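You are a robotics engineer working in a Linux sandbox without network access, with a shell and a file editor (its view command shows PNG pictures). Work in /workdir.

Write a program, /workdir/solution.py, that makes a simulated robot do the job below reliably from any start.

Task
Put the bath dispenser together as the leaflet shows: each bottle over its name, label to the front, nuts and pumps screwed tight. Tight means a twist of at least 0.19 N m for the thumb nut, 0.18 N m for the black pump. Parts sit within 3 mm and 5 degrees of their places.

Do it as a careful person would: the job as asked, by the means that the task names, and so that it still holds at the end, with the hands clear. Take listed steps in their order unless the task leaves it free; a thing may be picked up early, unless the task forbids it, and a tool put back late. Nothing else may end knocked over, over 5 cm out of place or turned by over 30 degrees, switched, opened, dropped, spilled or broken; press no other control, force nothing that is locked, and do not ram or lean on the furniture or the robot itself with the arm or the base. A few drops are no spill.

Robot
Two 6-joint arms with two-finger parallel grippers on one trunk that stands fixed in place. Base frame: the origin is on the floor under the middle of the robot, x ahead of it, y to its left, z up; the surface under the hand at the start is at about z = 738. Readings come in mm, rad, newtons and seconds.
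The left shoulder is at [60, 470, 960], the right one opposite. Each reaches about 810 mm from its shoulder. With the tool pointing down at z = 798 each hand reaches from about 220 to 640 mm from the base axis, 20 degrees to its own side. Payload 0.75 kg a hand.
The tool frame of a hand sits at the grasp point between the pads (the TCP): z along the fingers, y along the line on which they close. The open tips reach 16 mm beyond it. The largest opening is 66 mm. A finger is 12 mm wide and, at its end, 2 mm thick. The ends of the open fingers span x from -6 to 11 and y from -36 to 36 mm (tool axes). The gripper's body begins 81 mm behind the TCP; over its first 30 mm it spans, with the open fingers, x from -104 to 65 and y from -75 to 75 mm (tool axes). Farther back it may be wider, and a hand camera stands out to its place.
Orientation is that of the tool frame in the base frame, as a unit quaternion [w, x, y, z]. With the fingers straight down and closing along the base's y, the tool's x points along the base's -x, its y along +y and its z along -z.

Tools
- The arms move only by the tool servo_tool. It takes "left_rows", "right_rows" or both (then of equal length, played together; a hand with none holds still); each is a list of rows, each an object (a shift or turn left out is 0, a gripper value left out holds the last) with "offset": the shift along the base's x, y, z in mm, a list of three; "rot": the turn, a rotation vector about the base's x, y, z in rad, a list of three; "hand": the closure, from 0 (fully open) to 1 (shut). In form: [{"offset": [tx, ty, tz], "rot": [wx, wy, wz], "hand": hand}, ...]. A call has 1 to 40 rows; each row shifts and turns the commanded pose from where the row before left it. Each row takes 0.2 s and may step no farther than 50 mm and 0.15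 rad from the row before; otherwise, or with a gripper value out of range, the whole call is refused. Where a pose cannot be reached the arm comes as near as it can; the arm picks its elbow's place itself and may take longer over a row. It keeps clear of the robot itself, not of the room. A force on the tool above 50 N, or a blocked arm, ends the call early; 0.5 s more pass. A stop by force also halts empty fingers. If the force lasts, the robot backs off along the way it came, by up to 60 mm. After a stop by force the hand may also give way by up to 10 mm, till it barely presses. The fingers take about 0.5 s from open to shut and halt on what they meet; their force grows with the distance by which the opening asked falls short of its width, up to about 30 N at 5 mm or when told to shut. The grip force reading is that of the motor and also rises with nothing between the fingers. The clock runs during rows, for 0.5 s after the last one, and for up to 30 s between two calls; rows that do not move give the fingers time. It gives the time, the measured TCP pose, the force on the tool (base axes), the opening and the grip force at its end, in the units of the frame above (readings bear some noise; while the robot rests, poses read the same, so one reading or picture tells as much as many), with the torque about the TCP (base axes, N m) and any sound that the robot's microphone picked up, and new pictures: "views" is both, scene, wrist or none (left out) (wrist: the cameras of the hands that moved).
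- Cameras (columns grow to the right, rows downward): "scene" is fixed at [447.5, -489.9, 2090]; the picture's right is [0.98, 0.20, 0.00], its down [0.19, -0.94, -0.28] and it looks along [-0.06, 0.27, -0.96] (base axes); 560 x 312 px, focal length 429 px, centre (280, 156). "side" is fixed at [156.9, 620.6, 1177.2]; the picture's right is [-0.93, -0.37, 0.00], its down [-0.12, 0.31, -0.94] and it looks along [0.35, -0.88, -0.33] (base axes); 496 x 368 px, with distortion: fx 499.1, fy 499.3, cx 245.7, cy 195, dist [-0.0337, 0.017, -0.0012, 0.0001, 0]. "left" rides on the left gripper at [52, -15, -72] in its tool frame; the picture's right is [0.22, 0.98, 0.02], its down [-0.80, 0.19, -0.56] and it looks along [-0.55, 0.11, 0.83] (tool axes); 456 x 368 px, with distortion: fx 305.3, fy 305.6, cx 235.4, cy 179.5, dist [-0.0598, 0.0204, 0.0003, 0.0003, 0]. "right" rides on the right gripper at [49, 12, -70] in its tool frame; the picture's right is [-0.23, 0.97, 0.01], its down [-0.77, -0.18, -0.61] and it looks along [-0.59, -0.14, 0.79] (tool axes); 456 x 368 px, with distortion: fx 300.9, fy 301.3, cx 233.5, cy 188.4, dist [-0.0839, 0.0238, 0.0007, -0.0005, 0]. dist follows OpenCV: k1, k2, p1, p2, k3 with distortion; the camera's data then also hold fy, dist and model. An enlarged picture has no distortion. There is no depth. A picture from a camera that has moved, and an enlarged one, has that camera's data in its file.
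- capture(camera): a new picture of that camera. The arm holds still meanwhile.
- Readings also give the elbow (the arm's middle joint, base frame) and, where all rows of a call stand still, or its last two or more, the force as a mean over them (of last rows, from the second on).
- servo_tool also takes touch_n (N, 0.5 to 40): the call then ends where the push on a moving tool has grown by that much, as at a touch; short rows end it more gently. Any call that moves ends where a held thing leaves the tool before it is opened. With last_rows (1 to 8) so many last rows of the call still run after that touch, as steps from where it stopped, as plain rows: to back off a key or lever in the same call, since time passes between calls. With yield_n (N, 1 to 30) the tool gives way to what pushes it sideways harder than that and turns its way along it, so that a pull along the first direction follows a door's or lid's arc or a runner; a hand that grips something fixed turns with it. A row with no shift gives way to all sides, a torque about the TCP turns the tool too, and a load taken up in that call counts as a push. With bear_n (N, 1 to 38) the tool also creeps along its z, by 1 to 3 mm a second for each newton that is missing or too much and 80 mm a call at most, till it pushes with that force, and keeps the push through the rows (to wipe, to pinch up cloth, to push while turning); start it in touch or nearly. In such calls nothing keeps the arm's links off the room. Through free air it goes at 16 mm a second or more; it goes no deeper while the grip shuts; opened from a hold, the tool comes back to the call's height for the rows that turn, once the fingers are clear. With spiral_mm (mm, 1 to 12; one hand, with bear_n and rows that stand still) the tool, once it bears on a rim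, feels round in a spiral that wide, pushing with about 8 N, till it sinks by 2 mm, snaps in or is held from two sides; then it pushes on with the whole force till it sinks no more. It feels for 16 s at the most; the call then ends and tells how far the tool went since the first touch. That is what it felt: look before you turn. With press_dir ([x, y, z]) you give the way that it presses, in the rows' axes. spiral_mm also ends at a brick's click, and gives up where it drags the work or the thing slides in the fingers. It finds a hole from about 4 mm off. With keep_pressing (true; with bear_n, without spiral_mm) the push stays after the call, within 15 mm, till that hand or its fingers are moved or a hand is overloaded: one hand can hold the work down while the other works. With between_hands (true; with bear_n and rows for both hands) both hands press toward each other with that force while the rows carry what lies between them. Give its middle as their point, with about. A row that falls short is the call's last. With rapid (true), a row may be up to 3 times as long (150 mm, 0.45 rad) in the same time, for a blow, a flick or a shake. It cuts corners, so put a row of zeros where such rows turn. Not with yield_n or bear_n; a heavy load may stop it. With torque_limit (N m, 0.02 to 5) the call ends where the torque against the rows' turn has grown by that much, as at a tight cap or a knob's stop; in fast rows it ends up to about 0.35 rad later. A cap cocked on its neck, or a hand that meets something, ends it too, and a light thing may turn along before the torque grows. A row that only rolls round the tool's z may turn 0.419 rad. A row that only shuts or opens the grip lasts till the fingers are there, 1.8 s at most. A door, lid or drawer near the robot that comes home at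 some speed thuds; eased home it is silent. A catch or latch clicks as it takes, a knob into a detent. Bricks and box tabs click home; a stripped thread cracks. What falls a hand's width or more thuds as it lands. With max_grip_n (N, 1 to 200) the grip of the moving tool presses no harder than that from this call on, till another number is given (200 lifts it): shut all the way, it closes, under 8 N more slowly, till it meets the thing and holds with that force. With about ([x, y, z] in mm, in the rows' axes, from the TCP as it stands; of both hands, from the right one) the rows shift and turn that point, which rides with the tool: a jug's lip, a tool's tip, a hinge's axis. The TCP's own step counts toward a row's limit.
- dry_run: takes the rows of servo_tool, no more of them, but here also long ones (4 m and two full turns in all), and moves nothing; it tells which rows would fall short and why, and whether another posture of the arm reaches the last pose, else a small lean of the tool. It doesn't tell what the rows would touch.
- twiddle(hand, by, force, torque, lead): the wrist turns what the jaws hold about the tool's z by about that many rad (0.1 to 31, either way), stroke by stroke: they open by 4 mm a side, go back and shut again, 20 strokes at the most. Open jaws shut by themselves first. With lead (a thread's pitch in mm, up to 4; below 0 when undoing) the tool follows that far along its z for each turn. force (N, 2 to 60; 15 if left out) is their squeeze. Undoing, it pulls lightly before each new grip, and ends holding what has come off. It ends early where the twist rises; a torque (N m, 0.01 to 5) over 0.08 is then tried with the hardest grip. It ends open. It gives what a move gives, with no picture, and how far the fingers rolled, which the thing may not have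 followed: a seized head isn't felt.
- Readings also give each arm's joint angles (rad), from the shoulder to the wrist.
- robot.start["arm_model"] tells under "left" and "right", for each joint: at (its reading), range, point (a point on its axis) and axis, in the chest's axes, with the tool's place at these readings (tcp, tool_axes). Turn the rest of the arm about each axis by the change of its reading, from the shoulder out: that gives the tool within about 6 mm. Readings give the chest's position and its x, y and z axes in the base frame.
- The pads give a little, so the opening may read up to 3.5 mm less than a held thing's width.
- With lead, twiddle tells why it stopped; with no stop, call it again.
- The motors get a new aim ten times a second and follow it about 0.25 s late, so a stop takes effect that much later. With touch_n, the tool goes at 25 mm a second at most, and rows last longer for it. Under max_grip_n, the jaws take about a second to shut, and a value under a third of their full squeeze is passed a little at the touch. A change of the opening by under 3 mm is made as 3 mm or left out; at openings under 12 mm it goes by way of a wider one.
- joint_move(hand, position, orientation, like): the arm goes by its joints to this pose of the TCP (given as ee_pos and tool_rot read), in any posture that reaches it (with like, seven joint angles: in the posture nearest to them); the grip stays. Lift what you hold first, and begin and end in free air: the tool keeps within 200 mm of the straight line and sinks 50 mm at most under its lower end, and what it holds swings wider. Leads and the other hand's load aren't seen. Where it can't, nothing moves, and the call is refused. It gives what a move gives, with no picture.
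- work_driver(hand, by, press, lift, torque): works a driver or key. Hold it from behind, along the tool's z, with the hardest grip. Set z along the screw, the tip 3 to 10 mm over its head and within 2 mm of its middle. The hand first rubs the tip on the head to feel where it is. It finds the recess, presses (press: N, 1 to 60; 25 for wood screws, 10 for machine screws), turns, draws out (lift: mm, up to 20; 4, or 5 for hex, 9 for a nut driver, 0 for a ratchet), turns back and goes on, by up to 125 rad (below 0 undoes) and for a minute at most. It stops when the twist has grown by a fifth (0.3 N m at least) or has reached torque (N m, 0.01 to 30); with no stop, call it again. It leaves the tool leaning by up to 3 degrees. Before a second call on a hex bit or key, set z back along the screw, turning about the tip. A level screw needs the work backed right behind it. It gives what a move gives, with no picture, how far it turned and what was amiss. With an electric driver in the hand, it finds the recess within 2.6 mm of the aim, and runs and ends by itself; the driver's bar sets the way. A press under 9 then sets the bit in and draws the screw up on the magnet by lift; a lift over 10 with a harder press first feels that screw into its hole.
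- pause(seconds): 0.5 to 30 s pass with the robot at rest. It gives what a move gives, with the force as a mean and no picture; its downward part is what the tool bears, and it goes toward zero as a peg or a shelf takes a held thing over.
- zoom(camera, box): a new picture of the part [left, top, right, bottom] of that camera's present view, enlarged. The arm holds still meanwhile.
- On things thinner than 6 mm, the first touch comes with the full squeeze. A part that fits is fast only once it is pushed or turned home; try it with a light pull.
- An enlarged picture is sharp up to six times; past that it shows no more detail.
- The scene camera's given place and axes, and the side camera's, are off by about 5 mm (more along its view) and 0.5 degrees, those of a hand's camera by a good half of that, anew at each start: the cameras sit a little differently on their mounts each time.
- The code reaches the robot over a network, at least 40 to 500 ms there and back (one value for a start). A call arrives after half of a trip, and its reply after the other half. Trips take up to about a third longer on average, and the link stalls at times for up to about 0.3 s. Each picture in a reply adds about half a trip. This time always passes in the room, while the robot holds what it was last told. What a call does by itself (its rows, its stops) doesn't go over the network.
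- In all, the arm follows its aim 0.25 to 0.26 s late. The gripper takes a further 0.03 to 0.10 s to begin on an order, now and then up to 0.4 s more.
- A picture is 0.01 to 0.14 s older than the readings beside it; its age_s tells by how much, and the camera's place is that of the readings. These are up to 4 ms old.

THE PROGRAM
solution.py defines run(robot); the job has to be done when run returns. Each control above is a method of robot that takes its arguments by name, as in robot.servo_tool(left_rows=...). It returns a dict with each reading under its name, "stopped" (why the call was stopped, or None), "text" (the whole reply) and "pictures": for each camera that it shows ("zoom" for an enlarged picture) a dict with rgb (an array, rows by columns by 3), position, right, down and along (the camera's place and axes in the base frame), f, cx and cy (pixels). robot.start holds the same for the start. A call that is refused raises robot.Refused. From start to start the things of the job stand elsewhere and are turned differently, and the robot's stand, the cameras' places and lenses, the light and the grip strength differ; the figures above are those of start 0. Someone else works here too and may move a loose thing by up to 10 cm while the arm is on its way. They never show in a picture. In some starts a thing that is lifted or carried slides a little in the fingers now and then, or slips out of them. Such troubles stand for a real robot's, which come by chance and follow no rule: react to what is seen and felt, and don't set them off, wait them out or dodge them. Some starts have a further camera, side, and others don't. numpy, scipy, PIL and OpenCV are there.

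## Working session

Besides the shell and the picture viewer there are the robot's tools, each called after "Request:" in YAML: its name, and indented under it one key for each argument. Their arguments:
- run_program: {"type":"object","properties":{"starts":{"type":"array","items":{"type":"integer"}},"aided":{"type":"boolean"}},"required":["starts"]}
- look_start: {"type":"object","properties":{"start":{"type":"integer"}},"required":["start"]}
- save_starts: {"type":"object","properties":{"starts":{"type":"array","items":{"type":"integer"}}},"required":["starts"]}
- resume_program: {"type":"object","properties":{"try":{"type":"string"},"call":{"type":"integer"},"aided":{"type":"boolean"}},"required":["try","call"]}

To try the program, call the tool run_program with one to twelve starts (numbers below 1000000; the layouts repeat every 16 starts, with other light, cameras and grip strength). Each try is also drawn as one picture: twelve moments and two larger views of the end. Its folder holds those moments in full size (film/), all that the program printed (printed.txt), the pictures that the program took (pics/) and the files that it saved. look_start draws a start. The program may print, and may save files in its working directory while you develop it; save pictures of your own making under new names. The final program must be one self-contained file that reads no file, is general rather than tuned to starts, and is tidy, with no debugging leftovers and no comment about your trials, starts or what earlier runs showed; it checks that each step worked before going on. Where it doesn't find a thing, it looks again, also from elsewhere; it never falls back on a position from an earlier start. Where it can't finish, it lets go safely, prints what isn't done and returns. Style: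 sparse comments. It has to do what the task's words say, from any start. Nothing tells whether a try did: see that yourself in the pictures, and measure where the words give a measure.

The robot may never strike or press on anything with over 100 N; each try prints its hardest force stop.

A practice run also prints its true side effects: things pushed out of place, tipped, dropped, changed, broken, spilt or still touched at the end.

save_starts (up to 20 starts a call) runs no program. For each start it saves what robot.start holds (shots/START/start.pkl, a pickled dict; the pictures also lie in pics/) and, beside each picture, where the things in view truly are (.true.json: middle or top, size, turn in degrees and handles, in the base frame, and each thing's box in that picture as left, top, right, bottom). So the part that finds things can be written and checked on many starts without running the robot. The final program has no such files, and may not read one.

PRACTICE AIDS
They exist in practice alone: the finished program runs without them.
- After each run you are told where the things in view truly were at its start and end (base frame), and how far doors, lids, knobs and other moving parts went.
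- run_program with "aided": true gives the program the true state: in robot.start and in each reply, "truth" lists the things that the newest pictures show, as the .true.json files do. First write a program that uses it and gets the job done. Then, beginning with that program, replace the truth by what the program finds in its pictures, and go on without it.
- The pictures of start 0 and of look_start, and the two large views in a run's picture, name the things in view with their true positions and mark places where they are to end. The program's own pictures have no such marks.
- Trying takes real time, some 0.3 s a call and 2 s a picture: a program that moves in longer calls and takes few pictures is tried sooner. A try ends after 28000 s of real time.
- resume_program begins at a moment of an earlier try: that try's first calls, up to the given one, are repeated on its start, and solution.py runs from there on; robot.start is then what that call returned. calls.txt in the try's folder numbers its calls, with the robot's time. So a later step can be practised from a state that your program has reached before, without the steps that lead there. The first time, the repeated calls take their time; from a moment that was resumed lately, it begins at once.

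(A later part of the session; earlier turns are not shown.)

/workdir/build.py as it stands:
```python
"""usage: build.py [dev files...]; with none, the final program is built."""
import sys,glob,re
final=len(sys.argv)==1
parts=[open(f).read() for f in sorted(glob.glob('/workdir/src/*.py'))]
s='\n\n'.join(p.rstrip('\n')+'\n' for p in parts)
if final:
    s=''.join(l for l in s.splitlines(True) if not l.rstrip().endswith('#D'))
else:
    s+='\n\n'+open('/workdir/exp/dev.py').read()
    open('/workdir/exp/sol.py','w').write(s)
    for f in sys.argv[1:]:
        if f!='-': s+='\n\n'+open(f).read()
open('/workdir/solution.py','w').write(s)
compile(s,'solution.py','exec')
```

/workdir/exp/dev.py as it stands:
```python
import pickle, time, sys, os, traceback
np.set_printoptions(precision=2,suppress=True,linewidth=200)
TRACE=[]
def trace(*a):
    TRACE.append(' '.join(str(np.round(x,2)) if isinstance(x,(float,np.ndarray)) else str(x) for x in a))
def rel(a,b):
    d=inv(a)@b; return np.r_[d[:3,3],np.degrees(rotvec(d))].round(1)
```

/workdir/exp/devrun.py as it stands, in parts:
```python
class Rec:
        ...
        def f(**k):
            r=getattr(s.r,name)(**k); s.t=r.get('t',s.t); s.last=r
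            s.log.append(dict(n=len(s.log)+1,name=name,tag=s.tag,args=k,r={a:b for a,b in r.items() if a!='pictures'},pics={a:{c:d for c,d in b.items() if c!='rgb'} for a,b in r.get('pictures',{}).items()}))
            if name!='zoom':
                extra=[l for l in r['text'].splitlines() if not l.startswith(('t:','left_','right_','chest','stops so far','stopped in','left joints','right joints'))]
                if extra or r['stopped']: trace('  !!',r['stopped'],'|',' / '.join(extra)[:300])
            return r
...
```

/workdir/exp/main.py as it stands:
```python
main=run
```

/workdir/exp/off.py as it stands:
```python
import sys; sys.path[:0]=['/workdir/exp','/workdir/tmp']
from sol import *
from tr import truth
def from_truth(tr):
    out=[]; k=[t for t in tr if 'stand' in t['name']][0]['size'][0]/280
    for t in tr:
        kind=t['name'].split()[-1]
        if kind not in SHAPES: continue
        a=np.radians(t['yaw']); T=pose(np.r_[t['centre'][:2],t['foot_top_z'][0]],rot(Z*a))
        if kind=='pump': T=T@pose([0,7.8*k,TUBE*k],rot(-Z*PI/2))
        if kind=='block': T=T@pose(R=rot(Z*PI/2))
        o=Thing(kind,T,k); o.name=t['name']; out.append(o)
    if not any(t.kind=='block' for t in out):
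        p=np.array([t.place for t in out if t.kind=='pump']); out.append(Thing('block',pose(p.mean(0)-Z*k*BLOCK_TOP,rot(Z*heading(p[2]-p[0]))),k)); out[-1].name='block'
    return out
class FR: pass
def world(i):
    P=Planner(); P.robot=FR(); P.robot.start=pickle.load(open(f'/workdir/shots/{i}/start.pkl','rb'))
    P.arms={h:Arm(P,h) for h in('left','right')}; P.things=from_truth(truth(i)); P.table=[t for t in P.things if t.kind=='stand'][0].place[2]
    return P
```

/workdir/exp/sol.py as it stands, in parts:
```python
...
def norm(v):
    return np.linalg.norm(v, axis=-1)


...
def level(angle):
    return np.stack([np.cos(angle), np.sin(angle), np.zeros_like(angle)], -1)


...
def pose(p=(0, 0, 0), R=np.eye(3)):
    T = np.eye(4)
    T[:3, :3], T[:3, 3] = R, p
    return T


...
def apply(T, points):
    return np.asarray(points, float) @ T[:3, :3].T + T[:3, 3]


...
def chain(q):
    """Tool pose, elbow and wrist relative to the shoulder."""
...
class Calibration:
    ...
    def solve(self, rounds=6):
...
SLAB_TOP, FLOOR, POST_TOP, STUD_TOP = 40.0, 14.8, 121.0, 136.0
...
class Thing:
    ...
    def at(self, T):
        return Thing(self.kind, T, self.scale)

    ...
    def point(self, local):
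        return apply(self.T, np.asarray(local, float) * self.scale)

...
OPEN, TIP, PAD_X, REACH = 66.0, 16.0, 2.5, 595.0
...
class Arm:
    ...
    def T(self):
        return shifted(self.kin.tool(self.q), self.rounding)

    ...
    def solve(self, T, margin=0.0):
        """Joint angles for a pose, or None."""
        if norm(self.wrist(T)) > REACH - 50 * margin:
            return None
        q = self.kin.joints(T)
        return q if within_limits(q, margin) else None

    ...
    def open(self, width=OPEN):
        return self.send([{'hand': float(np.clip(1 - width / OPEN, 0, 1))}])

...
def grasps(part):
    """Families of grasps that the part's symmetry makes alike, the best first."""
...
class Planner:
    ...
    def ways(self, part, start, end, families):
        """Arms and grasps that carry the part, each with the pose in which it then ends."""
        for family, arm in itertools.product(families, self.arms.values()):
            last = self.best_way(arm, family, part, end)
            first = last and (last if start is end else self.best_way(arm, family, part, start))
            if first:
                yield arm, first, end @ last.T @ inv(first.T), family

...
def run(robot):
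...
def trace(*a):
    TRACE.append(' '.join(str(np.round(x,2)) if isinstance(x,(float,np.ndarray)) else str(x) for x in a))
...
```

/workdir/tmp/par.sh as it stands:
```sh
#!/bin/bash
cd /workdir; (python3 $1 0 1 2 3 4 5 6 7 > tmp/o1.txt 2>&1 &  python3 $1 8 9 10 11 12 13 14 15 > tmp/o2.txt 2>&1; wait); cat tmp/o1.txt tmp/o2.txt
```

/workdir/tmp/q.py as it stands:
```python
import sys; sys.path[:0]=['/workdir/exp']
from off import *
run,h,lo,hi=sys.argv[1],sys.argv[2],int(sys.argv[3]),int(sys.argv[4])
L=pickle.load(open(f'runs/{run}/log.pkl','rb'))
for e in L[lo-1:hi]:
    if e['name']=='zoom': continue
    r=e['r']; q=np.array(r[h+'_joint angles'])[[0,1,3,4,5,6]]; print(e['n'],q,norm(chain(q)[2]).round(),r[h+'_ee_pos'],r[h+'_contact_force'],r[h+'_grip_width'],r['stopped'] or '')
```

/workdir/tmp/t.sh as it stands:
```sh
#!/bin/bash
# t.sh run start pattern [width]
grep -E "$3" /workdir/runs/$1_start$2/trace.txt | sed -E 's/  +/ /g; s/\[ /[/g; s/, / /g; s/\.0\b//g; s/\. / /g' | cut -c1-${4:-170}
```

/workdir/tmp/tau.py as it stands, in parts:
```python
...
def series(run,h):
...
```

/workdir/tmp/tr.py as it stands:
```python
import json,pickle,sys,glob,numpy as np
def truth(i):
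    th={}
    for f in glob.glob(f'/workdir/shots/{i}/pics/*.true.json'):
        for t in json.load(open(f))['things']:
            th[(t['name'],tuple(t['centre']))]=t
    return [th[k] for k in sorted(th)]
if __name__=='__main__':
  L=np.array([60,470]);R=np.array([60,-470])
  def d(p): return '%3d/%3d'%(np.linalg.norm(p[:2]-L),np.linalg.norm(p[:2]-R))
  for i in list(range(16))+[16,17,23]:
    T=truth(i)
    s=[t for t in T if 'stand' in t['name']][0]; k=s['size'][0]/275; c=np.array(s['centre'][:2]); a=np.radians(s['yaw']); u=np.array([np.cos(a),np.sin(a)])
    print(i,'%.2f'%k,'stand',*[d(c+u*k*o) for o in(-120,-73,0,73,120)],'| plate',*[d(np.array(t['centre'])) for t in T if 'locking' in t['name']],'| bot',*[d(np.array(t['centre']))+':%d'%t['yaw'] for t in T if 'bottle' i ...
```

```bash
cd /workdir
cat > tmp/pm.py <<'E'
import sys; sys.path[:0]=['/workdir/tmp']
from tau import *
import re,glob
def G(q): return 6.86*np.sin(q[1]+0.169)+4.19*np.sin(q[1]+q[2])+1.13*chain(q)[0][:3,2]@level(q[0])
for d in sorted(glob.glob('/workdir/runs/01[5-8]*')):
    out=[]; run=d.split('/')[-1]; S={o['n']:o for h in('left','right') for o in series(run,h)}
    for l in open(d+'/trace.txt'):
        if 'gripped' in l:
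            n=int(l.split()[0]); o=S.get(n+1)
            if o and o['w']>36: r=norm(chain(o['q'])[0][:2,3])/1e3; out.append('w%.0f G%.1f %.2f%s'%(o['w'],G(o['q']),(-o['tau'][1]-.38*G(o['q']))/1.35/9.81/r,'S'*o['stop']))
    print(run[:3]+run[9:].rjust(3),' | '.join(out))
E
python3 build.py -; python3 tmp/pm.py
```

```text
015  0 w47 G9.5 0.27
015 10 w51 G9.8 0.35 | w51 G9.6 0.33
015 12 w45 G10.6 0.29
015 13 w49 G9.7 0.33 | w49 G9.7 0.43
015  3 w47 G8.6 0.40 | w48 G8.0 0.33
015  5 w46 G9.9 0.47 | w46 G8.8 0.33
015  6 w46 G10.6 0.22 | w47 G8.3 0.24
015  9 w51 G8.5 0.77 | w51 G10.0 0.85
016  0 w47 G9.4 0.30 | w42 G10.7 0.19
016 10 w51 G9.8 0.35 | w51 G9.5 0.38
016 12 w45 G10.6 0.44 | w40 G10.6 0.12
016 13 w49 G9.7 0.35
016  5 w46 G9.9 0.40 | w46 G8.7 0.50 | w41 G10.9 0.10
017  0 w47 G10.6 0.18 | w47 G10.4 0.17 | w47 G9.4 0.27 | w47 G9.1 0.24 | w47 G9.9 0.22 | w43 G10.5 0.15
017  1 w49 G10.9 0.20 | w49 G8.5 0.34 | w49 G9.2 0.48 | w50 G9.3 0.46 | w49 G8.0 0.37 | w49 G9.8 0.32
017 10 w51 G8.4 0.44 | w51 G9.8 0.36 | w51 G9.3 0.40 | w51 G6.6 0.47 | w51 G9.9 0.43 | w46 G10.8 0.08
017  5 w46 G10.9 0.27 | w46 G8.6 0.47 | w46 G9.8 0.44 | w46 G8.8 0.38 | w46 G8.0 0.30 | w46 G8.8 0.32 | w41 G10.6 0.24
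017  8 w50 G9.7 0.37 | w50 G9.9 0.45 | w50 G10.8 0.72 | w50 G10.7 0.44 | w50 G9.8 0.45 | w50 G10.1 0.51 | w50 G10.0 0.57 | w45 G9.3 0.19
017  9 w51 G9.7 1.35 | w51 G9.2 0.81 | w51 G8.7 0.72 | w51 G8.5 0.81 | w51 G9.9 1.16 | w51 G9.5 0.66 | w51 G10.6 0.87 | w51 G10.5 0.83 | w51 G10.3 0.83 | w51 G10.4 0.56 | w51 G10.3 0.81 | w51 G9.9 0.57
018  1 w49 G8.2 0.46
018 14 w45 G9.1 0.51
018 25 w51 G8.4 0.34
018 26 w51 G6.5 0.54
018 41 w51 G8.5 0.39
018 57 w51 G8.4 0.42
018  8 w50 G9.6 0.45
018  9 w52 G8.5 0.73
```

```bash
cd /workdir && tmp/t.sh 017 10 "LEG plate|TROUBLE|gripped plate|locate plate|!!|REFOUND" 190 | head -16; tmp/t.sh 017 1 "LEG|TROUBLE|gripped|!!|REFOUND" 190 | sed -n 8,16p;  tmp/t.sh 017 5 "LEG plate|gripped plate|locate plate|PECK plate|SEATED plate" 190 | tail -12; python3 tmp/q.py 017_start10 left 300 330 | head -20
```

```text
106 123 locate plate 0.64 [0 0.1 0 0 0 0 ]
148 191 locate plate 0.64 [-0 0 -0 0 0 0.]
228 307 locate plate 0.65 [-0 0 -0 0 0 0.]
317 419 locate plate 0.64 [-0 0 0 0 0 0.]
317 419 LEG plate left lean 15 w 46.21 [117.63 0 3.38] [614.5 45 743.64] [481.33 -28.97 858.54] margin 8
321 434 locate plate 0.53 [-0.1 -0.1 0 0 0 -0.1]
324 436 locate plate 0.55 [-0.2 0 0.1 0 -0 -0 ]
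327 441 gripped plate 46.2 46.21 [-0 0.1 1.1 -0.3 -0.2 0.1]
330 443 locate plate 0.51 [2.4 -3.9 -23.3 2.1 -10.5 1.9]
331 446 !! stopped in row 5 (left hand): the held thing left the tool; the commanded pose is now the measured one | 
331 446 TROUBLE the plate slipped out of the fingers
346 456 locate plate 0.31 LOST
346 456 REFOUND plate [606.74 53.75 823.71] [(np.float64(0.96) array([640 59 743.])) (np.float64(0.79) array([651 135 743.]))]
346 456 LEG plate left lean 30 w 57.76 [116.58 0 5.35] [640.3 59.5 743.47] [633.37 55.5 743.47] margin 8
350 474 locate plate 0.47 [0.1 -0.1 -0 0 0 0 ]
353 476 locate plate 0.48 [-0.1 0.1 -0 0 0 0 ]
211 289 gripped bottle 49.6 51.02 [0.7 0 -0.6 -0.3 0.2 0.2]
250 337 LEG bottle left lean 0 w 51.02 [0 0 86.67] [376.47 123.68 738.71] [335 15 738.71] margin 8
261 358 gripped bottle 49 51.02 [0.4 -0.3 -0.1 -0.1 0.5 -0.4]
275 372 LEG bottle right lean 0 w 51.02 [0 0 86.67] [333.76 15.54 738.66] [455.12 -150.93 753.64] margin 8
287 397 gripped bottle 49 51.02 [-1 0.1 1.7 -0.1 0.1 -0.1]
291 402 !! stopped in row 6 (right hand): the held thing left the tool; the commanded pose is now the measured one | 
291 402 TROUBLE the bottle slipped out of the fingers
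302 410 REFOUND bottle [322.61 -6.29 871.01] [(np.float64(0.91) array([588 18 739.])) (np.float64(0.81) array([686 -4 739.]))]
309 436 LEG bottle left lean 35 w 23.47 [0 0 119.89] [587.66 18.23 738.71] [335 15 738.71] margin 8
313 446 locate plate 0.46 [0 0 -0 -0 -0 -0.]
313 446 LEG plate right lean 5 w 41.65 [-106.02 0 1.1 ] [590.78 -118.34 756.12] [463.66 -107.48 859.91] margin 8
317 458 locate plate 0.6 [0.1 0 0.1 -0 -0 0 ]
320 460 locate plate 0.62 [0.2 -0.4 0 -0 0 0 ]
323 465 gripped plate 41.1 41.65 [-0.7 -0.1 0.6 0.3 -0.3 -0 ]
326 467 locate plate 0.66 [0.3 0.5 0.1 0.4 0.1 0.2]
329 472 locate plate 0.69 [-0.7 -0.3 -1.3 -0.3 0.1 -0.2]
335 479 PECK plate 27.1 [0 0.] True [-0.5 0.4 -6.2 0.2 0 0.2]
337 479 locate plate 0.71 [0.5 0.3 0.8 -0 0 0.1]
342 485 PECK plate 15 [0 0.] True [-0.5 1.3 -6 0.6 0.3 0.1]
345 489 SEATED plate [0.1 1.3 -1 0.7 0.1 0.1]
350 493 locate plate 0.66 [-0.1 -0.3 0 -0 0 0.1]
300 [-1.2  -0.11  1.6   0.01  1.5  -0.01] 462.0 [187.7, 799.7, 1091.9] [3.8, 9.0, 4.7] 65.5 
301 [-1.2  -0.11  1.6   0.01  1.5  -0.01] 462.0 [187.7, 799.7, 1091.9] [3.6, 9.5, 5.0] 65.5 
304 [-1.2  -0.11  1.6   0.01  1.5  -0.01] 462.0 [187.7, 799.7, 1091.9] [3.6, 9.6, 5.0] 65.5 
305 [-1.2  -0.11  1.6   0.01  1.5  -0.01] 462.0 [187.7, 799.7, 1091.9] [3.7, 9.0, 4.7] 65.5 
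307 [-1.2  -0.11  1.6   0.01  1.5  -0.01] 462.0 [187.7, 799.7, 1091.9] [3.9, 10.7, 5.0] 65.5 
318 [ 0.43  0.97  0.88  0.23  0.99 -1.16] 570.0 [615.4, 170.9, 809.6] [-10.4, 5.1, 4.2] 65.5 
319 [ 0.43  0.97  0.88  0.24  0.98 -1.16] 570.0 [617.0, 170.3, 810.1] [-2.2, 1.3, 2.6] 62.6 
322 [ 0.44  1.05  0.86  0.23  0.95 -1.17] 573.0 [614.7, 166.2, 772.2] [-10.3, 6.0, 4.2] 62.6 
325 [ 0.45  1.07  0.82  0.23  0.96 -1.16] 577.0 [617.7, 162.0, 771.3] [-19.2, 9.3, 3.6] 62.6 
326 [ 0.45  1.08  0.82  0.23  0.94 -1.16] 577.0 [618.6, 161.7, 764.9] [3.6, -1.0, 2.9] 62.6 
327 [ 0.45  1.08  0.83  0.24  0.93 -1.17] 576.0 [619.2, 161.9, 762.9] [9.0, -3.1, 2.6] 46.2 
328 [ 0.44  1.02  0.8   0.22  1.02 -1.15] 579.0 [619.5, 162.5, 802.5] [7.8, -3.8, -7.8] 45.8 
```

```bash
cd /workdir
cat > tmp/dbg.py <<'E'
import sys; sys.path[:0]=['/workdir/exp']
from off import *
def G(q): return 6.86*np.sin(q[1]+0.169)+4.19*np.sin(q[1]+q[2])+1.13*chain(q)[0][:3,2]@level(q[0])
for i in map(int,sys.argv[1:]):
  P=world(i); K=lambda k:[t for t in P.things if t.kind==k]; S=K('stand')[0]; at=lambda *p: pose(S.point(p),S.T[:3,:3])
  for b,x in zip(sorted(K('bottle'),key=lambda t:t.name),(72,0,-72)): b.T=at(x,0,FLOOR)
  t=K('plate')[0]; F=grasps(t); X0=lambda g:round(apply(g.T,(PAD_X,0,13))[0]); line='%d k%.2f'%(i,t.scale)
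  for name,T,sel in(('mid',t.T,lambda g:abs(X0(g))<50),('hole',t.T,lambda g:g.in_hole),('seat',at(0,0,POST_TOP),lambda g:abs(X0(g))<50)):
    W=[(G(w[0].solve(T@w[1].T))+9.81e-3*.27*t.scale**3*(T[:3,3]-w[0].kin.shoulder)@level(w[0].solve(T@w[1].T)[0]),w) for w in P.ways(t,T,T,[f for f in F if sel(f[0])])]
    d=lambda m,w:'%s%d/%d/%.1f=%.1f'%(w[0].name[0],X0(w[1]),round(np.degrees(w[1].lean)),w[1].T[2,1],m)
    line+=' | %s %d '%(name,len(W))+(d(*W[0])+' '+d(*min(W,key=lambda x:x[0])) if W else '')
  print(line)
E
tmp/par.sh tmp/dbg.py
```

```text
0 k0.98 | mid 45 r35/10/0.0=12.3 r35/-45/-0.1=11.6 | hole 16 r109/0/0.0=11.7 r109/0/0.2=11.3 | seat 195 r0/0/0.0=10.4 r35/-50/0.1=8.4
1 k1.02 | mid 27 r37/30/0.0=12.6 r37/-50/0.1=12.1 | hole 17 r114/5/0.0=12.4 r114/15/0.2=11.7 | seat 191 r0/0/0.0=11.7 r37/-50/0.1=9.2
2 k1.00 | mid 0  | hole 20 r111/35/0.0=13.0 r111/50/0.0=12.6 | seat 90 r36/15/0.0=11.9 r36/-50/0.0=10.5
3 k0.97 | mid 18 r35/30/0.0=12.5 r35/-50/0.0=12.0 | hole 6 r108/5/0.0=12.4 r108/5/0.2=11.9 | seat 177 r0/-5/0.0=11.6 r35/-50/0.1=9.3
4 k1.02 | mid 0  | hole 1 l-114/5/-0.2=12.9 l-114/5/-0.2=12.9 | seat 97 r37/20/0.0=12.1 r37/-50/0.1=11.2
5 k0.95 | mid 23 r0/25/-0.1=12.3 r34/-50/0.1=11.7 | hole 16 r105/5/0.0=12.0 r105/20/0.2=11.1 | seat 225 r0/0/0.0=10.9 r34/-50/0.1=9.3
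6 k0.95 | mid 0  | hole 6 r-105/35/-0.1=12.6 r-105/50/-0.1=12.3 | seat 145 l-34/10/0.0=11.6 l-34/-50/-0.1=10.0
7 k0.98 | mid 0  | hole 35 l109/30/0.0=12.7 l109/-50/0.0=12.1 | seat 71 r35/20/0.0=12.1 r35/-50/0.1=11.0
8 k1.04 | mid 164 r0/0/0.0=10.8 r37/35/-0.1=9.0 | hole 18 r115/30/0.0=8.4 r115/30/0.0=8.4 | seat 164 r0/0/0.0=9.4 r37/-45/-0.1=6.7
9 k1.07 | mid 41 r38/10/0.0=12.8 r38/35/0.0=12.1 | hole 2 r119/10/-0.1=11.9 r119/10/-0.1=11.9 | seat 201 r0/0/0.0=11.6 r38/-50/0.1=9.5
10 k1.05 | mid 0  | hole 45 l-117/20/0.0=13.0 l-117/-50/0.1=12.0 | seat 177 r38/-5/0.0=12.1 r38/-50/0.1=10.7
11 k0.99 | mid 0  | hole 3 r110/5/0.1=12.5 r110/5/0.2=12.3 | seat 106 r36/10/0.0=11.9 r36/-50/0.1=10.5
12 k0.93 | mid 152 r0/10/0.0=12.0 r-34/45/-0.1=10.7 | hole 54 r-103/0/0.0=11.2 r-103/30/0.1=9.9 | seat 207 r0/0/0.0=9.5 r34/-50/0.1=7.8
13 k1.02 | mid 19 r0/-15/0.0=12.6 r-37/-20/-0.1=12.0 | hole 28 r-113/-5/0.0=11.6 r-113/-5/0.2=11.1 | seat 217 r0/-5/0.0=11.8 r37/-50/0.1=9.8
14 k0.94 | mid 41 r-34/15/0.0=10.8 r-34/40/0.0=10.2 | hole 44 r-104/0/0.0=10.4 r-104/-25/-0.1=9.3 | seat 204 r0/0/0.0=11.4 r34/-50/0.1=9.0
15 k0.93 | mid 0  | hole 27 l103/20/0.0=12.2 l103/-35/0.2=11.4 | seat 230 l-33/10/0.0=11.7 r33/-50/0.1=10.2
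```

```bash
cd /workdir && ls && wc -l src/* && cat build.py dev.sh && cat src/a_geom.py src/b_camera.py
```

```text
build.py
dev.sh
exp
pics
runs
shots
solution.py
src
start0
tmp
  154 src/a_geom.py
  219 src/b_camera.py
  144 src/c_shapes.py
   63 src/d_vision.py
  165 src/e_find.py
  194 src/f_arm.py
  225 src/g_plan.py
   72 src/h_cell.py
  204 src/i_hand.py
  135 src/j_job.py
 1575 total
"""usage: build.py [dev files...]; with none, the final program is built."""
import sys,glob,re
final=len(sys.argv)==1
parts=[open(f).read() for f in sorted(glob.glob('/workdir/src/*.py'))]
s='\n\n'.join(p.rstrip('\n')+'\n' for p in parts)
if final:
    s=''.join(l for l in s.splitlines(True) if not l.rstrip().endswith('#D'))
else:
    s+='\n\n'+open('/workdir/exp/dev.py').read()
    open('/workdir/exp/sol.py','w').write(s)
    for f in sys.argv[1:]:
        if f!='-': s+='\n\n'+open(f).read()
open('/workdir/solution.py','w').write(s)
compile(s,'solution.py','exec')
#!/bin/bash
cd /workdir && python3 build.py exp/main.py "$@" exp/devrun.py
"""Assembles the bath dispenser: bottles, locking plate, thumb nuts, pumps.

Lengths are in mm and angles in rad; poses are 4x4 matrices in the base frame.
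"""
import itertools

import cv2
import numpy as np
from scipy.spatial.transform import Rotation

X, Y, Z = np.eye(3)
PI = np.pi


class Failed(Exception):
    """A step did not work."""


# ---------------------------------------------------------------- geometry

def norm(v):
    return np.linalg.norm(v, axis=-1)


def unit(v):
    return v / np.maximum(norm(v), 1e-9)[..., None]


def wrap(angle, period=2 * PI):
    return (angle + period / 2) % period - period / 2


def heading(v):
    return np.arctan2(v[1], v[0])


def level(angle):
    return np.stack([np.cos(angle), np.sin(angle), np.zeros_like(angle)], -1)


def rot(vector):
    return cv2.Rodrigues(np.asarray(vector, float))[0]


def rotvec(R):
    return Rotation.from_matrix(R[:3, :3]).as_rotvec()


def pose(p=(0, 0, 0), R=np.eye(3)):
    T = np.eye(4)
    T[:3, :3], T[:3, 3] = R, p
    return T


def inv(T):
    return pose(-T[:3, :3].T @ T[:3, 3], T[:3, :3].T)


def apply(T, points):
    return np.asarray(points, float) @ T[:3, :3].T + T[:3, 3]


def shifted(T, by):
    return pose(T[:3, 3] + by, T[:3, :3])


def turned(T, vector, about):
    R = rot(vector)
    return pose(about - R @ about, R) @ T


def aligning(a, b):
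    """Rotation vector that takes direction a to direction b."""
    axis = np.cross(a, b)
    return unit(axis) * np.arctan2(norm(axis), a @ b)


def yaw_of(T):
    return heading(T[:3, 0])


def tilt_of(T):
    return np.arccos(np.clip(T[2, 2], -1, 1))


def tool_axes(yaw, lean=0.0, side=0.0):
    """Fingers down, then leaned so that they point along yaw; side leans them across it."""
    return rot(Z * yaw) @ rot(-Y * lean) @ rot(X * side) @ np.diag([-1.0, 1, -1])


# ---------------------------------------------------------------- kinematics

UPPER_ARM = np.array([59.55, 0, 300])
FOREARM, HAND = 300.0, 199.8
BEND = np.arctan2(UPPER_ARM[0], UPPER_ARM[2])
FLANGE = np.array([[0, 0, 1], [0, 1, 0], [-1, 0, 0.0]])
Q_MIN = np.array([-2.0, -1.2, 0.42, -2.0, 0.2, -2.98])
Q_MAX = np.array([2.0, 1.17, 2.75, 2.0, 2.12, 2.98])


def chain(q):
    """Tool pose, elbow and wrist relative to the shoulder."""
    waist = rot(Z * q[0])
    elbow = waist @ rot(Y * q[1]) @ UPPER_ARM
    R = waist @ rot(Y * (q[1] + q[2] - PI / 2))
    wrist = elbow + R[:, 0] * FOREARM
    R = R @ rot(X * q[3]) @ rot(Y * q[4]) @ rot(X * q[5])
    return pose(wrist + R[:, 0] * HAND, R @ FLANGE), elbow, wrist


def unchain(T):
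    """Joint angles for a tool pose relative to the shoulder; too far gives a straight arm."""
    wrist = T[:3, 3] - T[:3, 2] * HAND
    upper = norm(UPPER_ARM)
    fold = np.arccos(np.clip((wrist @ wrist - upper ** 2 - FOREARM ** 2) / (2 * upper * FOREARM), -1, 1))
    lift = (np.arctan2(norm(wrist[:2]), wrist[2]) - BEND
            - np.arctan2(FOREARM * np.sin(fold), upper + FOREARM * np.cos(fold)))
    M = (rot(Z * heading(wrist)) @ rot(Y * (lift + fold + BEND - PI / 2))).T @ T[:3, :3] @ FLANGE.T
    return np.array([heading(wrist), lift, fold + BEND, np.arctan2(M[1, 0], -M[2, 0]),
                     np.arccos(np.clip(M[0, 0], -1, 1)), np.arctan2(M[0, 1], M[0, 2])])


def within_limits(q, margin=0.0):
    return bool(np.all(q > Q_MIN + margin) and np.all(q < Q_MAX - margin))


class Kinematics:
    """Maps motor readings to true poses. The errors: joint zeros, base tilt and shift, sag, camera mount."""
    SPREAD = np.r_[0.03, 0.01, 0.015, 0.05, 0.03, 0.03, 0.008, 0.008, 1.5, 1.5, 1.5, 0.003, 0.003,
                   3, 3, 3, 0.005, 0.005, 0.005]
    LENS = np.array([50.0, 0, -70])

    def __init__(self, shoulder, errors=np.zeros(19)):
        e = errors * self.SPREAD
        self.shoulder, self.errors, self.zeros, self.sag = shoulder, errors, e[:6], e[11:13]
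        self.base = turned(pose(shoulder + e[8:11]), np.r_[e[6:8], 0], shoulder - 127 * Z)
        self.mount = turned(pose(e[13:16]), e[16:19], self.LENS)

    def bent(self, q):
        pitch = q[1] + q[2] + q[4] * np.cos(q[3])
        return self.zeros + [0, self.sag[0] * np.sin(q[1] + BEND), 0, 0, self.sag[1] * np.sin(pitch), 0]

    def tool(self, q):
        return self.base @ chain(q + self.bent(q))[0]

    def joints(self, T):
        q = unchain(inv(self.base) @ T)
        return q - self.bent(q - self.zeros)

    def as_read(self, q):
        return shifted(chain(q)[0], self.shoulder)

    def camera(self, q, given):
        return self.tool(q) @ self.mount @ inv(self.as_read(q)) @ given
# ---------------------------------------------------------------- pictures

def blur(image, sigma):
    return cv2.GaussianBlur(image, (0, 0), sigma)


def sample(image, uv):
    uv = uv.astype(np.float32)
    return cv2.remap(image, uv[..., 0], uv[..., 1], cv2.INTER_LINEAR)


class View:
    """An undistorted picture; T is the best known pose of its camera."""

    def __init__(self, data, arm=None):
        u, _, vt = np.linalg.svd(np.array([data['right'], data['down'], data['along']]).T)
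        self.given = self.T = pose(data['position'], u @ vt)
        self.rgb, self.f = np.asarray(data['rgb']), data['f']
        self.centre = np.array([data['cx'], data['cy']]) - 0.5
        self.valid = np.pad(np.ones(np.array(self.rgb.shape[:2]) - 4, np.uint8), 2)
        self.name, self.q = (arm.name, arm.q) if arm else ('scene', None)

    @property
    def eye(self):
        return self.T[:3, 3]

    def depth(self, points):
        return (points - self.eye) @ self.T[:3, 2]

    def pixels(self, points):
        c = (points - self.eye) @ self.T[:3, :3]
        return self.centre + self.f * c[..., :2] / np.maximum(c[..., 2:], 1.0)

    def shows(self, points):
        uv = self.pixels(np.asarray(points, float)).reshape(1, -1, 2)
        return sample(self.valid, uv)[0] > 0

    def cover(self, points):
        cv2.fillConvexPoly(self.valid, cv2.convexHull(self.pixels(points).round().astype(np.int32)), 0)

    def cover_balls(self, balls):
        for (u, v), r in zip(self.pixels(balls[:, :3]), (balls[:, 3] + 8) * self.f / self.depth(balls[:, :3])):
            cv2.circle(self.valid, (int(u), int(v)), int(r), 0, -1)

    def box_around(self, points, margin):
        size = np.array(self.valid.shape[::-1], float)
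        uv, pad = self.pixels(points), margin * self.f / np.maximum(self.depth(points), 60)[:, None]
        low, high = np.clip((uv - pad).min(0), 0, size), np.clip((uv + pad).max(0), 0, size)
        part = size * np.clip(((high - low) / size).max(), 1 / 6, 1)
        corner = np.clip((low + high - part) / 2, 0, size - part)
        return np.r_[corner, np.minimum(corner + part, size)]

    def smooth(self, sigma):
        return blur(16 * np.sqrt(self.rgb.astype(np.float32) + 8), max(sigma, 0.7))

    def colours(self, points):
        return sample(self.rgb, self.pixels(points)[None])[0].astype(float)

    def flattened(self, image, corner, shape, z, step=1.0):
        """The image as seen on the level plane z (rows along y), and where it is valid."""
        K = np.array([[self.f, 0, self.centre[0]], [0, self.f, self.centre[1]], [0, 0, 1]])
        H = K @ self.T[:3, :3].T @ np.c_[X * step, Y * step, np.r_[corner, z] - self.eye]
        flat, valid = [cv2.warpPerspective(a, H, tuple(shape), flags=cv2.INTER_LINEAR | cv2.WARP_INVERSE_MAP)
                       for a in (image, self.valid.astype(np.float32))]
        ahead = H[2, 0] * np.arange(shape[0]) + H[2, 1] * np.arange(shape[1])[:, None] + H[2, 2] > 0
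        return flat, (valid > 0.99) & ahead


def stitched(tiles):
    """One large view from enlarged pictures of the same camera."""
    f = tiles[0].f
    spans = np.array([(c - t.centre) * f / t.f for t in tiles for c in (0, np.array(t.valid.shape[::-1]))])
    centre, size = -spans.min(0), tuple(np.ptp(spans, axis=0).astype(int))
    total, count = np.zeros(size[::-1] + (3,), np.float32), np.zeros(size[::-1], np.float32)
    for t in tiles:
        M = np.c_[np.eye(2) * f / t.f, centre - t.centre * f / t.f]
        inside = cv2.warpAffine(t.valid.astype(np.float32), M, size) > 0.99
        total += cv2.warpAffine(t.rgb, M, size, flags=cv2.INTER_CUBIC) * inside[..., None]
        count += inside
    whole = tiles[0]
    whole.rgb = (total / np.maximum(count, 1)[..., None]).round().astype(np.uint8)
    whole.centre, whole.valid = centre, (count > 0).astype(np.uint8)
    return whole


# ---------------------------------------------------------------- calibration on the veins of the table top

AREA_CORNER, AREA_SIZE = np.array([170, -680]), np.array([740, 1300])


def veins(view, corner, shape, z):
    grey = view.rgb.astype(np.float32).mean(2)
    flat, valid = view.flattened(grey, corner, shape, z)
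    if valid.any():
        valid &= blur(flat, 1) > 0.45 * np.percentile(flat[valid], 70)
    valid = cv2.erode(valid.astype(np.uint8), np.ones((5, 5))).astype(np.float32)
    flat = np.log(flat + 8) * valid
    fine, coarse = [blur(flat, s) / (blur(valid, s) + 1e-6) for s in (1, 4)]
    band = (fine - coarse) * valid
    return band / np.sqrt(blur(band * band, 4) + 1e-4), valid


def match_patches(image, chart, usable, half, reach, step):
    """Rows of (place in the image, place in the chart)."""
    cover = cv2.boxFilter(usable, -1, (2 * half + 1,) * 2)
    rim, pairs = half + reach, []
    for y in range(rim, image.shape[0] - rim - 1, step):
        for x in range(rim, image.shape[1] - rim - 1, step):
            if cover[y, x] < 0.8:
                continue
            score = cv2.matchTemplate(chart[y - rim:y + rim + 1, x - rim:x + rim + 1],
                                      image[y - half:y + half + 1, x - half:x + half + 1], cv2.TM_CCORR_NORMED)
            _, best, _, (i, j) = cv2.minMaxLoc(score)
            if best < 0.4 or not (0 < i < 2 * reach and 0 < j < 2 * reach):
                continue
            s = score[j - 1:j + 2, i - 1:i + 2]
            mixed = (s[0, 2] + s[2, 0] - s[0, 0] - s[2, 2]) / 4
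            curve = np.array([[2 * best - s[1, 0] - s[1, 2], mixed], [mixed, 2 * best - s[0, 1] - s[2, 1]]])
            if np.linalg.det(curve) > 1e-6:
                d = np.linalg.solve(curve, [(s[1, 2] - s[1, 0]) / 2, (s[2, 1] - s[0, 1]) / 2])
                if np.abs(d).max() < 1.2:
                    pairs.append([x, y, x + i - reach + d[0], y + j - reach + d[1]])
    return np.array(pairs).reshape(-1, 4)


class Calibration:
    """Fits the arms' errors, the scene camera's pose and the table's height to matched veins."""
    SCENE_SPREAD = np.r_[5, 5, 7, 0.008, 0.008, 0.008, 10]
    SLACK = np.r_[0.3, 0.3, 0.3, 0.001, 0.001, 0.001]
    ROUGH_TABLE = 740.0

    def __init__(self, overview, arms):
        self.arms, self.given, self.x, self.sights = arms, overview.given, np.zeros(7), []
        self.chart, self.charted = veins(overview, AREA_CORNER, AREA_SIZE, self.ROUGH_TABLE)
        self.scene, self.table = self.unpack(self.x)

    def unpack(self, x):
        e = x * self.SCENE_SPREAD
        return pose(self.given[:3, 3] + e[:3], rot(e[3:6]) @ self.given[:3, :3]), self.ROUGH_TABLE + e[6]

    def on_table(self, spots, x):
        scene, table = self.unpack(x)
        rays = apply(inv(self.given), spots) @ scene[:3, :3].T
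        return scene[:3, 3] + rays * (table - scene[2, 3]) / rays[:, 2:]

    def add(self, view):
        """Matches a hand picture to the chart; tells whether that worked."""
        believed = view.T
        low = np.clip(view.eye[:2] - 420 - AREA_CORNER, 0, AREA_SIZE - 200).astype(int)
        high = np.minimum(low + 840, AREA_SIZE)
        window = np.s_[low[1]:high[1], low[0]:high[0]]
        sight = None
        for half, reach, step, tolerance in (20, 55, 18, 2.5), (14, 6, 14, 1.0), (12, 3, 10, 0.7):
            image, valid = veins(view, AREA_CORNER + low, high - low, self.ROUGH_TABLE)
            pairs = match_patches(image, self.chart[window], valid * self.charted[window], half, reach, step)
            sight = None
            if len(pairs) < 12:
                break
            good = cv2.findHomography(pairs[:, :2], pairs[:, 2:], cv2.RANSAC, tolerance, maxIters=20000)[1]
            pairs = pairs[good[:, 0] > 0]
            if len(pairs) < 12:
                break
            seen, spots = [np.c_[p + AREA_CORNER + low, np.full(len(p), self.ROUGH_TABLE)]
                           for p in (pairs[:, :2], pairs[:, 2:])]
            back = inv(view.T)
            seen = apply(back, seen)
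            r, t = cv2.solvePnPRefineLM(spots, seen[:, :2] / seen[:, 2:], np.eye(3), None,
                                        rotvec(back).reshape(3, 1), back[:3, 3:].copy())
            view.T = inv(pose(t[:, 0], rot(r[:, 0])))
            sight = dict(name=view.name, q=view.q, given=view.given, seen=seen, spots=spots, slack=np.zeros(6))
        near = norm(view.eye - believed[:3, 3]) < 70 and norm(rotvec(inv(view.T) @ believed)) < 0.25
        view.T = believed
        if sight is None or len(sight['spots']) < 60 or not near:
            return False
        self.sights.append(sight)
        return True

    def linearise(self, sight, variants, robust):
        """Weighted misfit of one picture and its slopes by the shared and by its own unknowns."""
        cameras = [k.camera(sight['q'], sight['given']) for k in variants]
        moves = np.array([inv(cameras[0]) @ c for c in cameras[1:]])
        by_arm = np.c_[moves[:, :3, 3], Rotation.from_matrix(moves[:, :3, :3]).as_rotvec()].T / 1e-3
        seen = sight['seen']

        def misfit(x, move):
            c = apply(inv(cameras[0] @ pose(move[:3], rot(move[3:]))), self.on_table(sight['spots'], x))
            return (c[:, :2] / c[:, 2:] * seen[:, 2:] - seen[:, :2]).ravel()

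        slack = sight['slack'] * self.SLACK
        r = misfit(self.x, slack)
        by_scene = np.array([misfit(self.x + e, slack) - r for e in np.eye(7) * 1e-3]).T / 1e-3
        by_move = np.array([misfit(self.x, slack + e) - r for e in np.eye(6) * 1e-5]).T / 1e-5
        w = (1 / np.sqrt(0.36 + 2.25 * robust * r * r))[:, None]
        return r * w[:, 0], np.c_[by_scene, by_move @ by_arm] * w, by_move * self.SLACK * w

    def solve(self, rounds=6):
        n = len(Kinematics.SPREAD)
        index = {name: np.r_[:7, 7 + i * n:7 + (i + 1) * n] for i, name in enumerate(self.arms)}
        x = np.concatenate([self.x] + [arm.kin.errors for arm in self.arms.values()])
        for left in range(rounds, 0, -1):
            variants = {name: [Kinematics(arm.kin.shoulder, arm.kin.errors + e) for e in np.eye(n + 1, n, -1) * 1e-3]
                        for name, arm in self.arms.items()}
            H, b, own = np.eye(len(x)), -x, []
            for sight in self.sights:
                i = index[sight['name']]
                r, shared, mine = self.linearise(sight, variants[sight['name']], left < 4)
                C = np.linalg.inv(mine.T @ mine + np.eye(6) / max(1, sight['slack'] @ sight['slack'] / 9))
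                B, g = shared.T @ mine, -mine.T @ r - sight['slack'] / max(1, sight['slack'] @ sight['slack'] / 9)
                H[np.ix_(i, i)] += shared.T @ shared - B @ C @ B.T
                b[i] -= shared.T @ r + B @ C @ g
                own.append((sight, i, C, B, g))
            step = np.linalg.solve(H, b)
            x = x + step
            for sight, i, C, B, g in own:
                sight['slack'] += C @ (g - B.T @ step[i])
            self.x = x[:7]
            for name, arm in self.arms.items():
                arm.kin = Kinematics(arm.kin.shoulder, x[index[name][7:]])
        self.scene, self.table = self.unpack(self.x)
```

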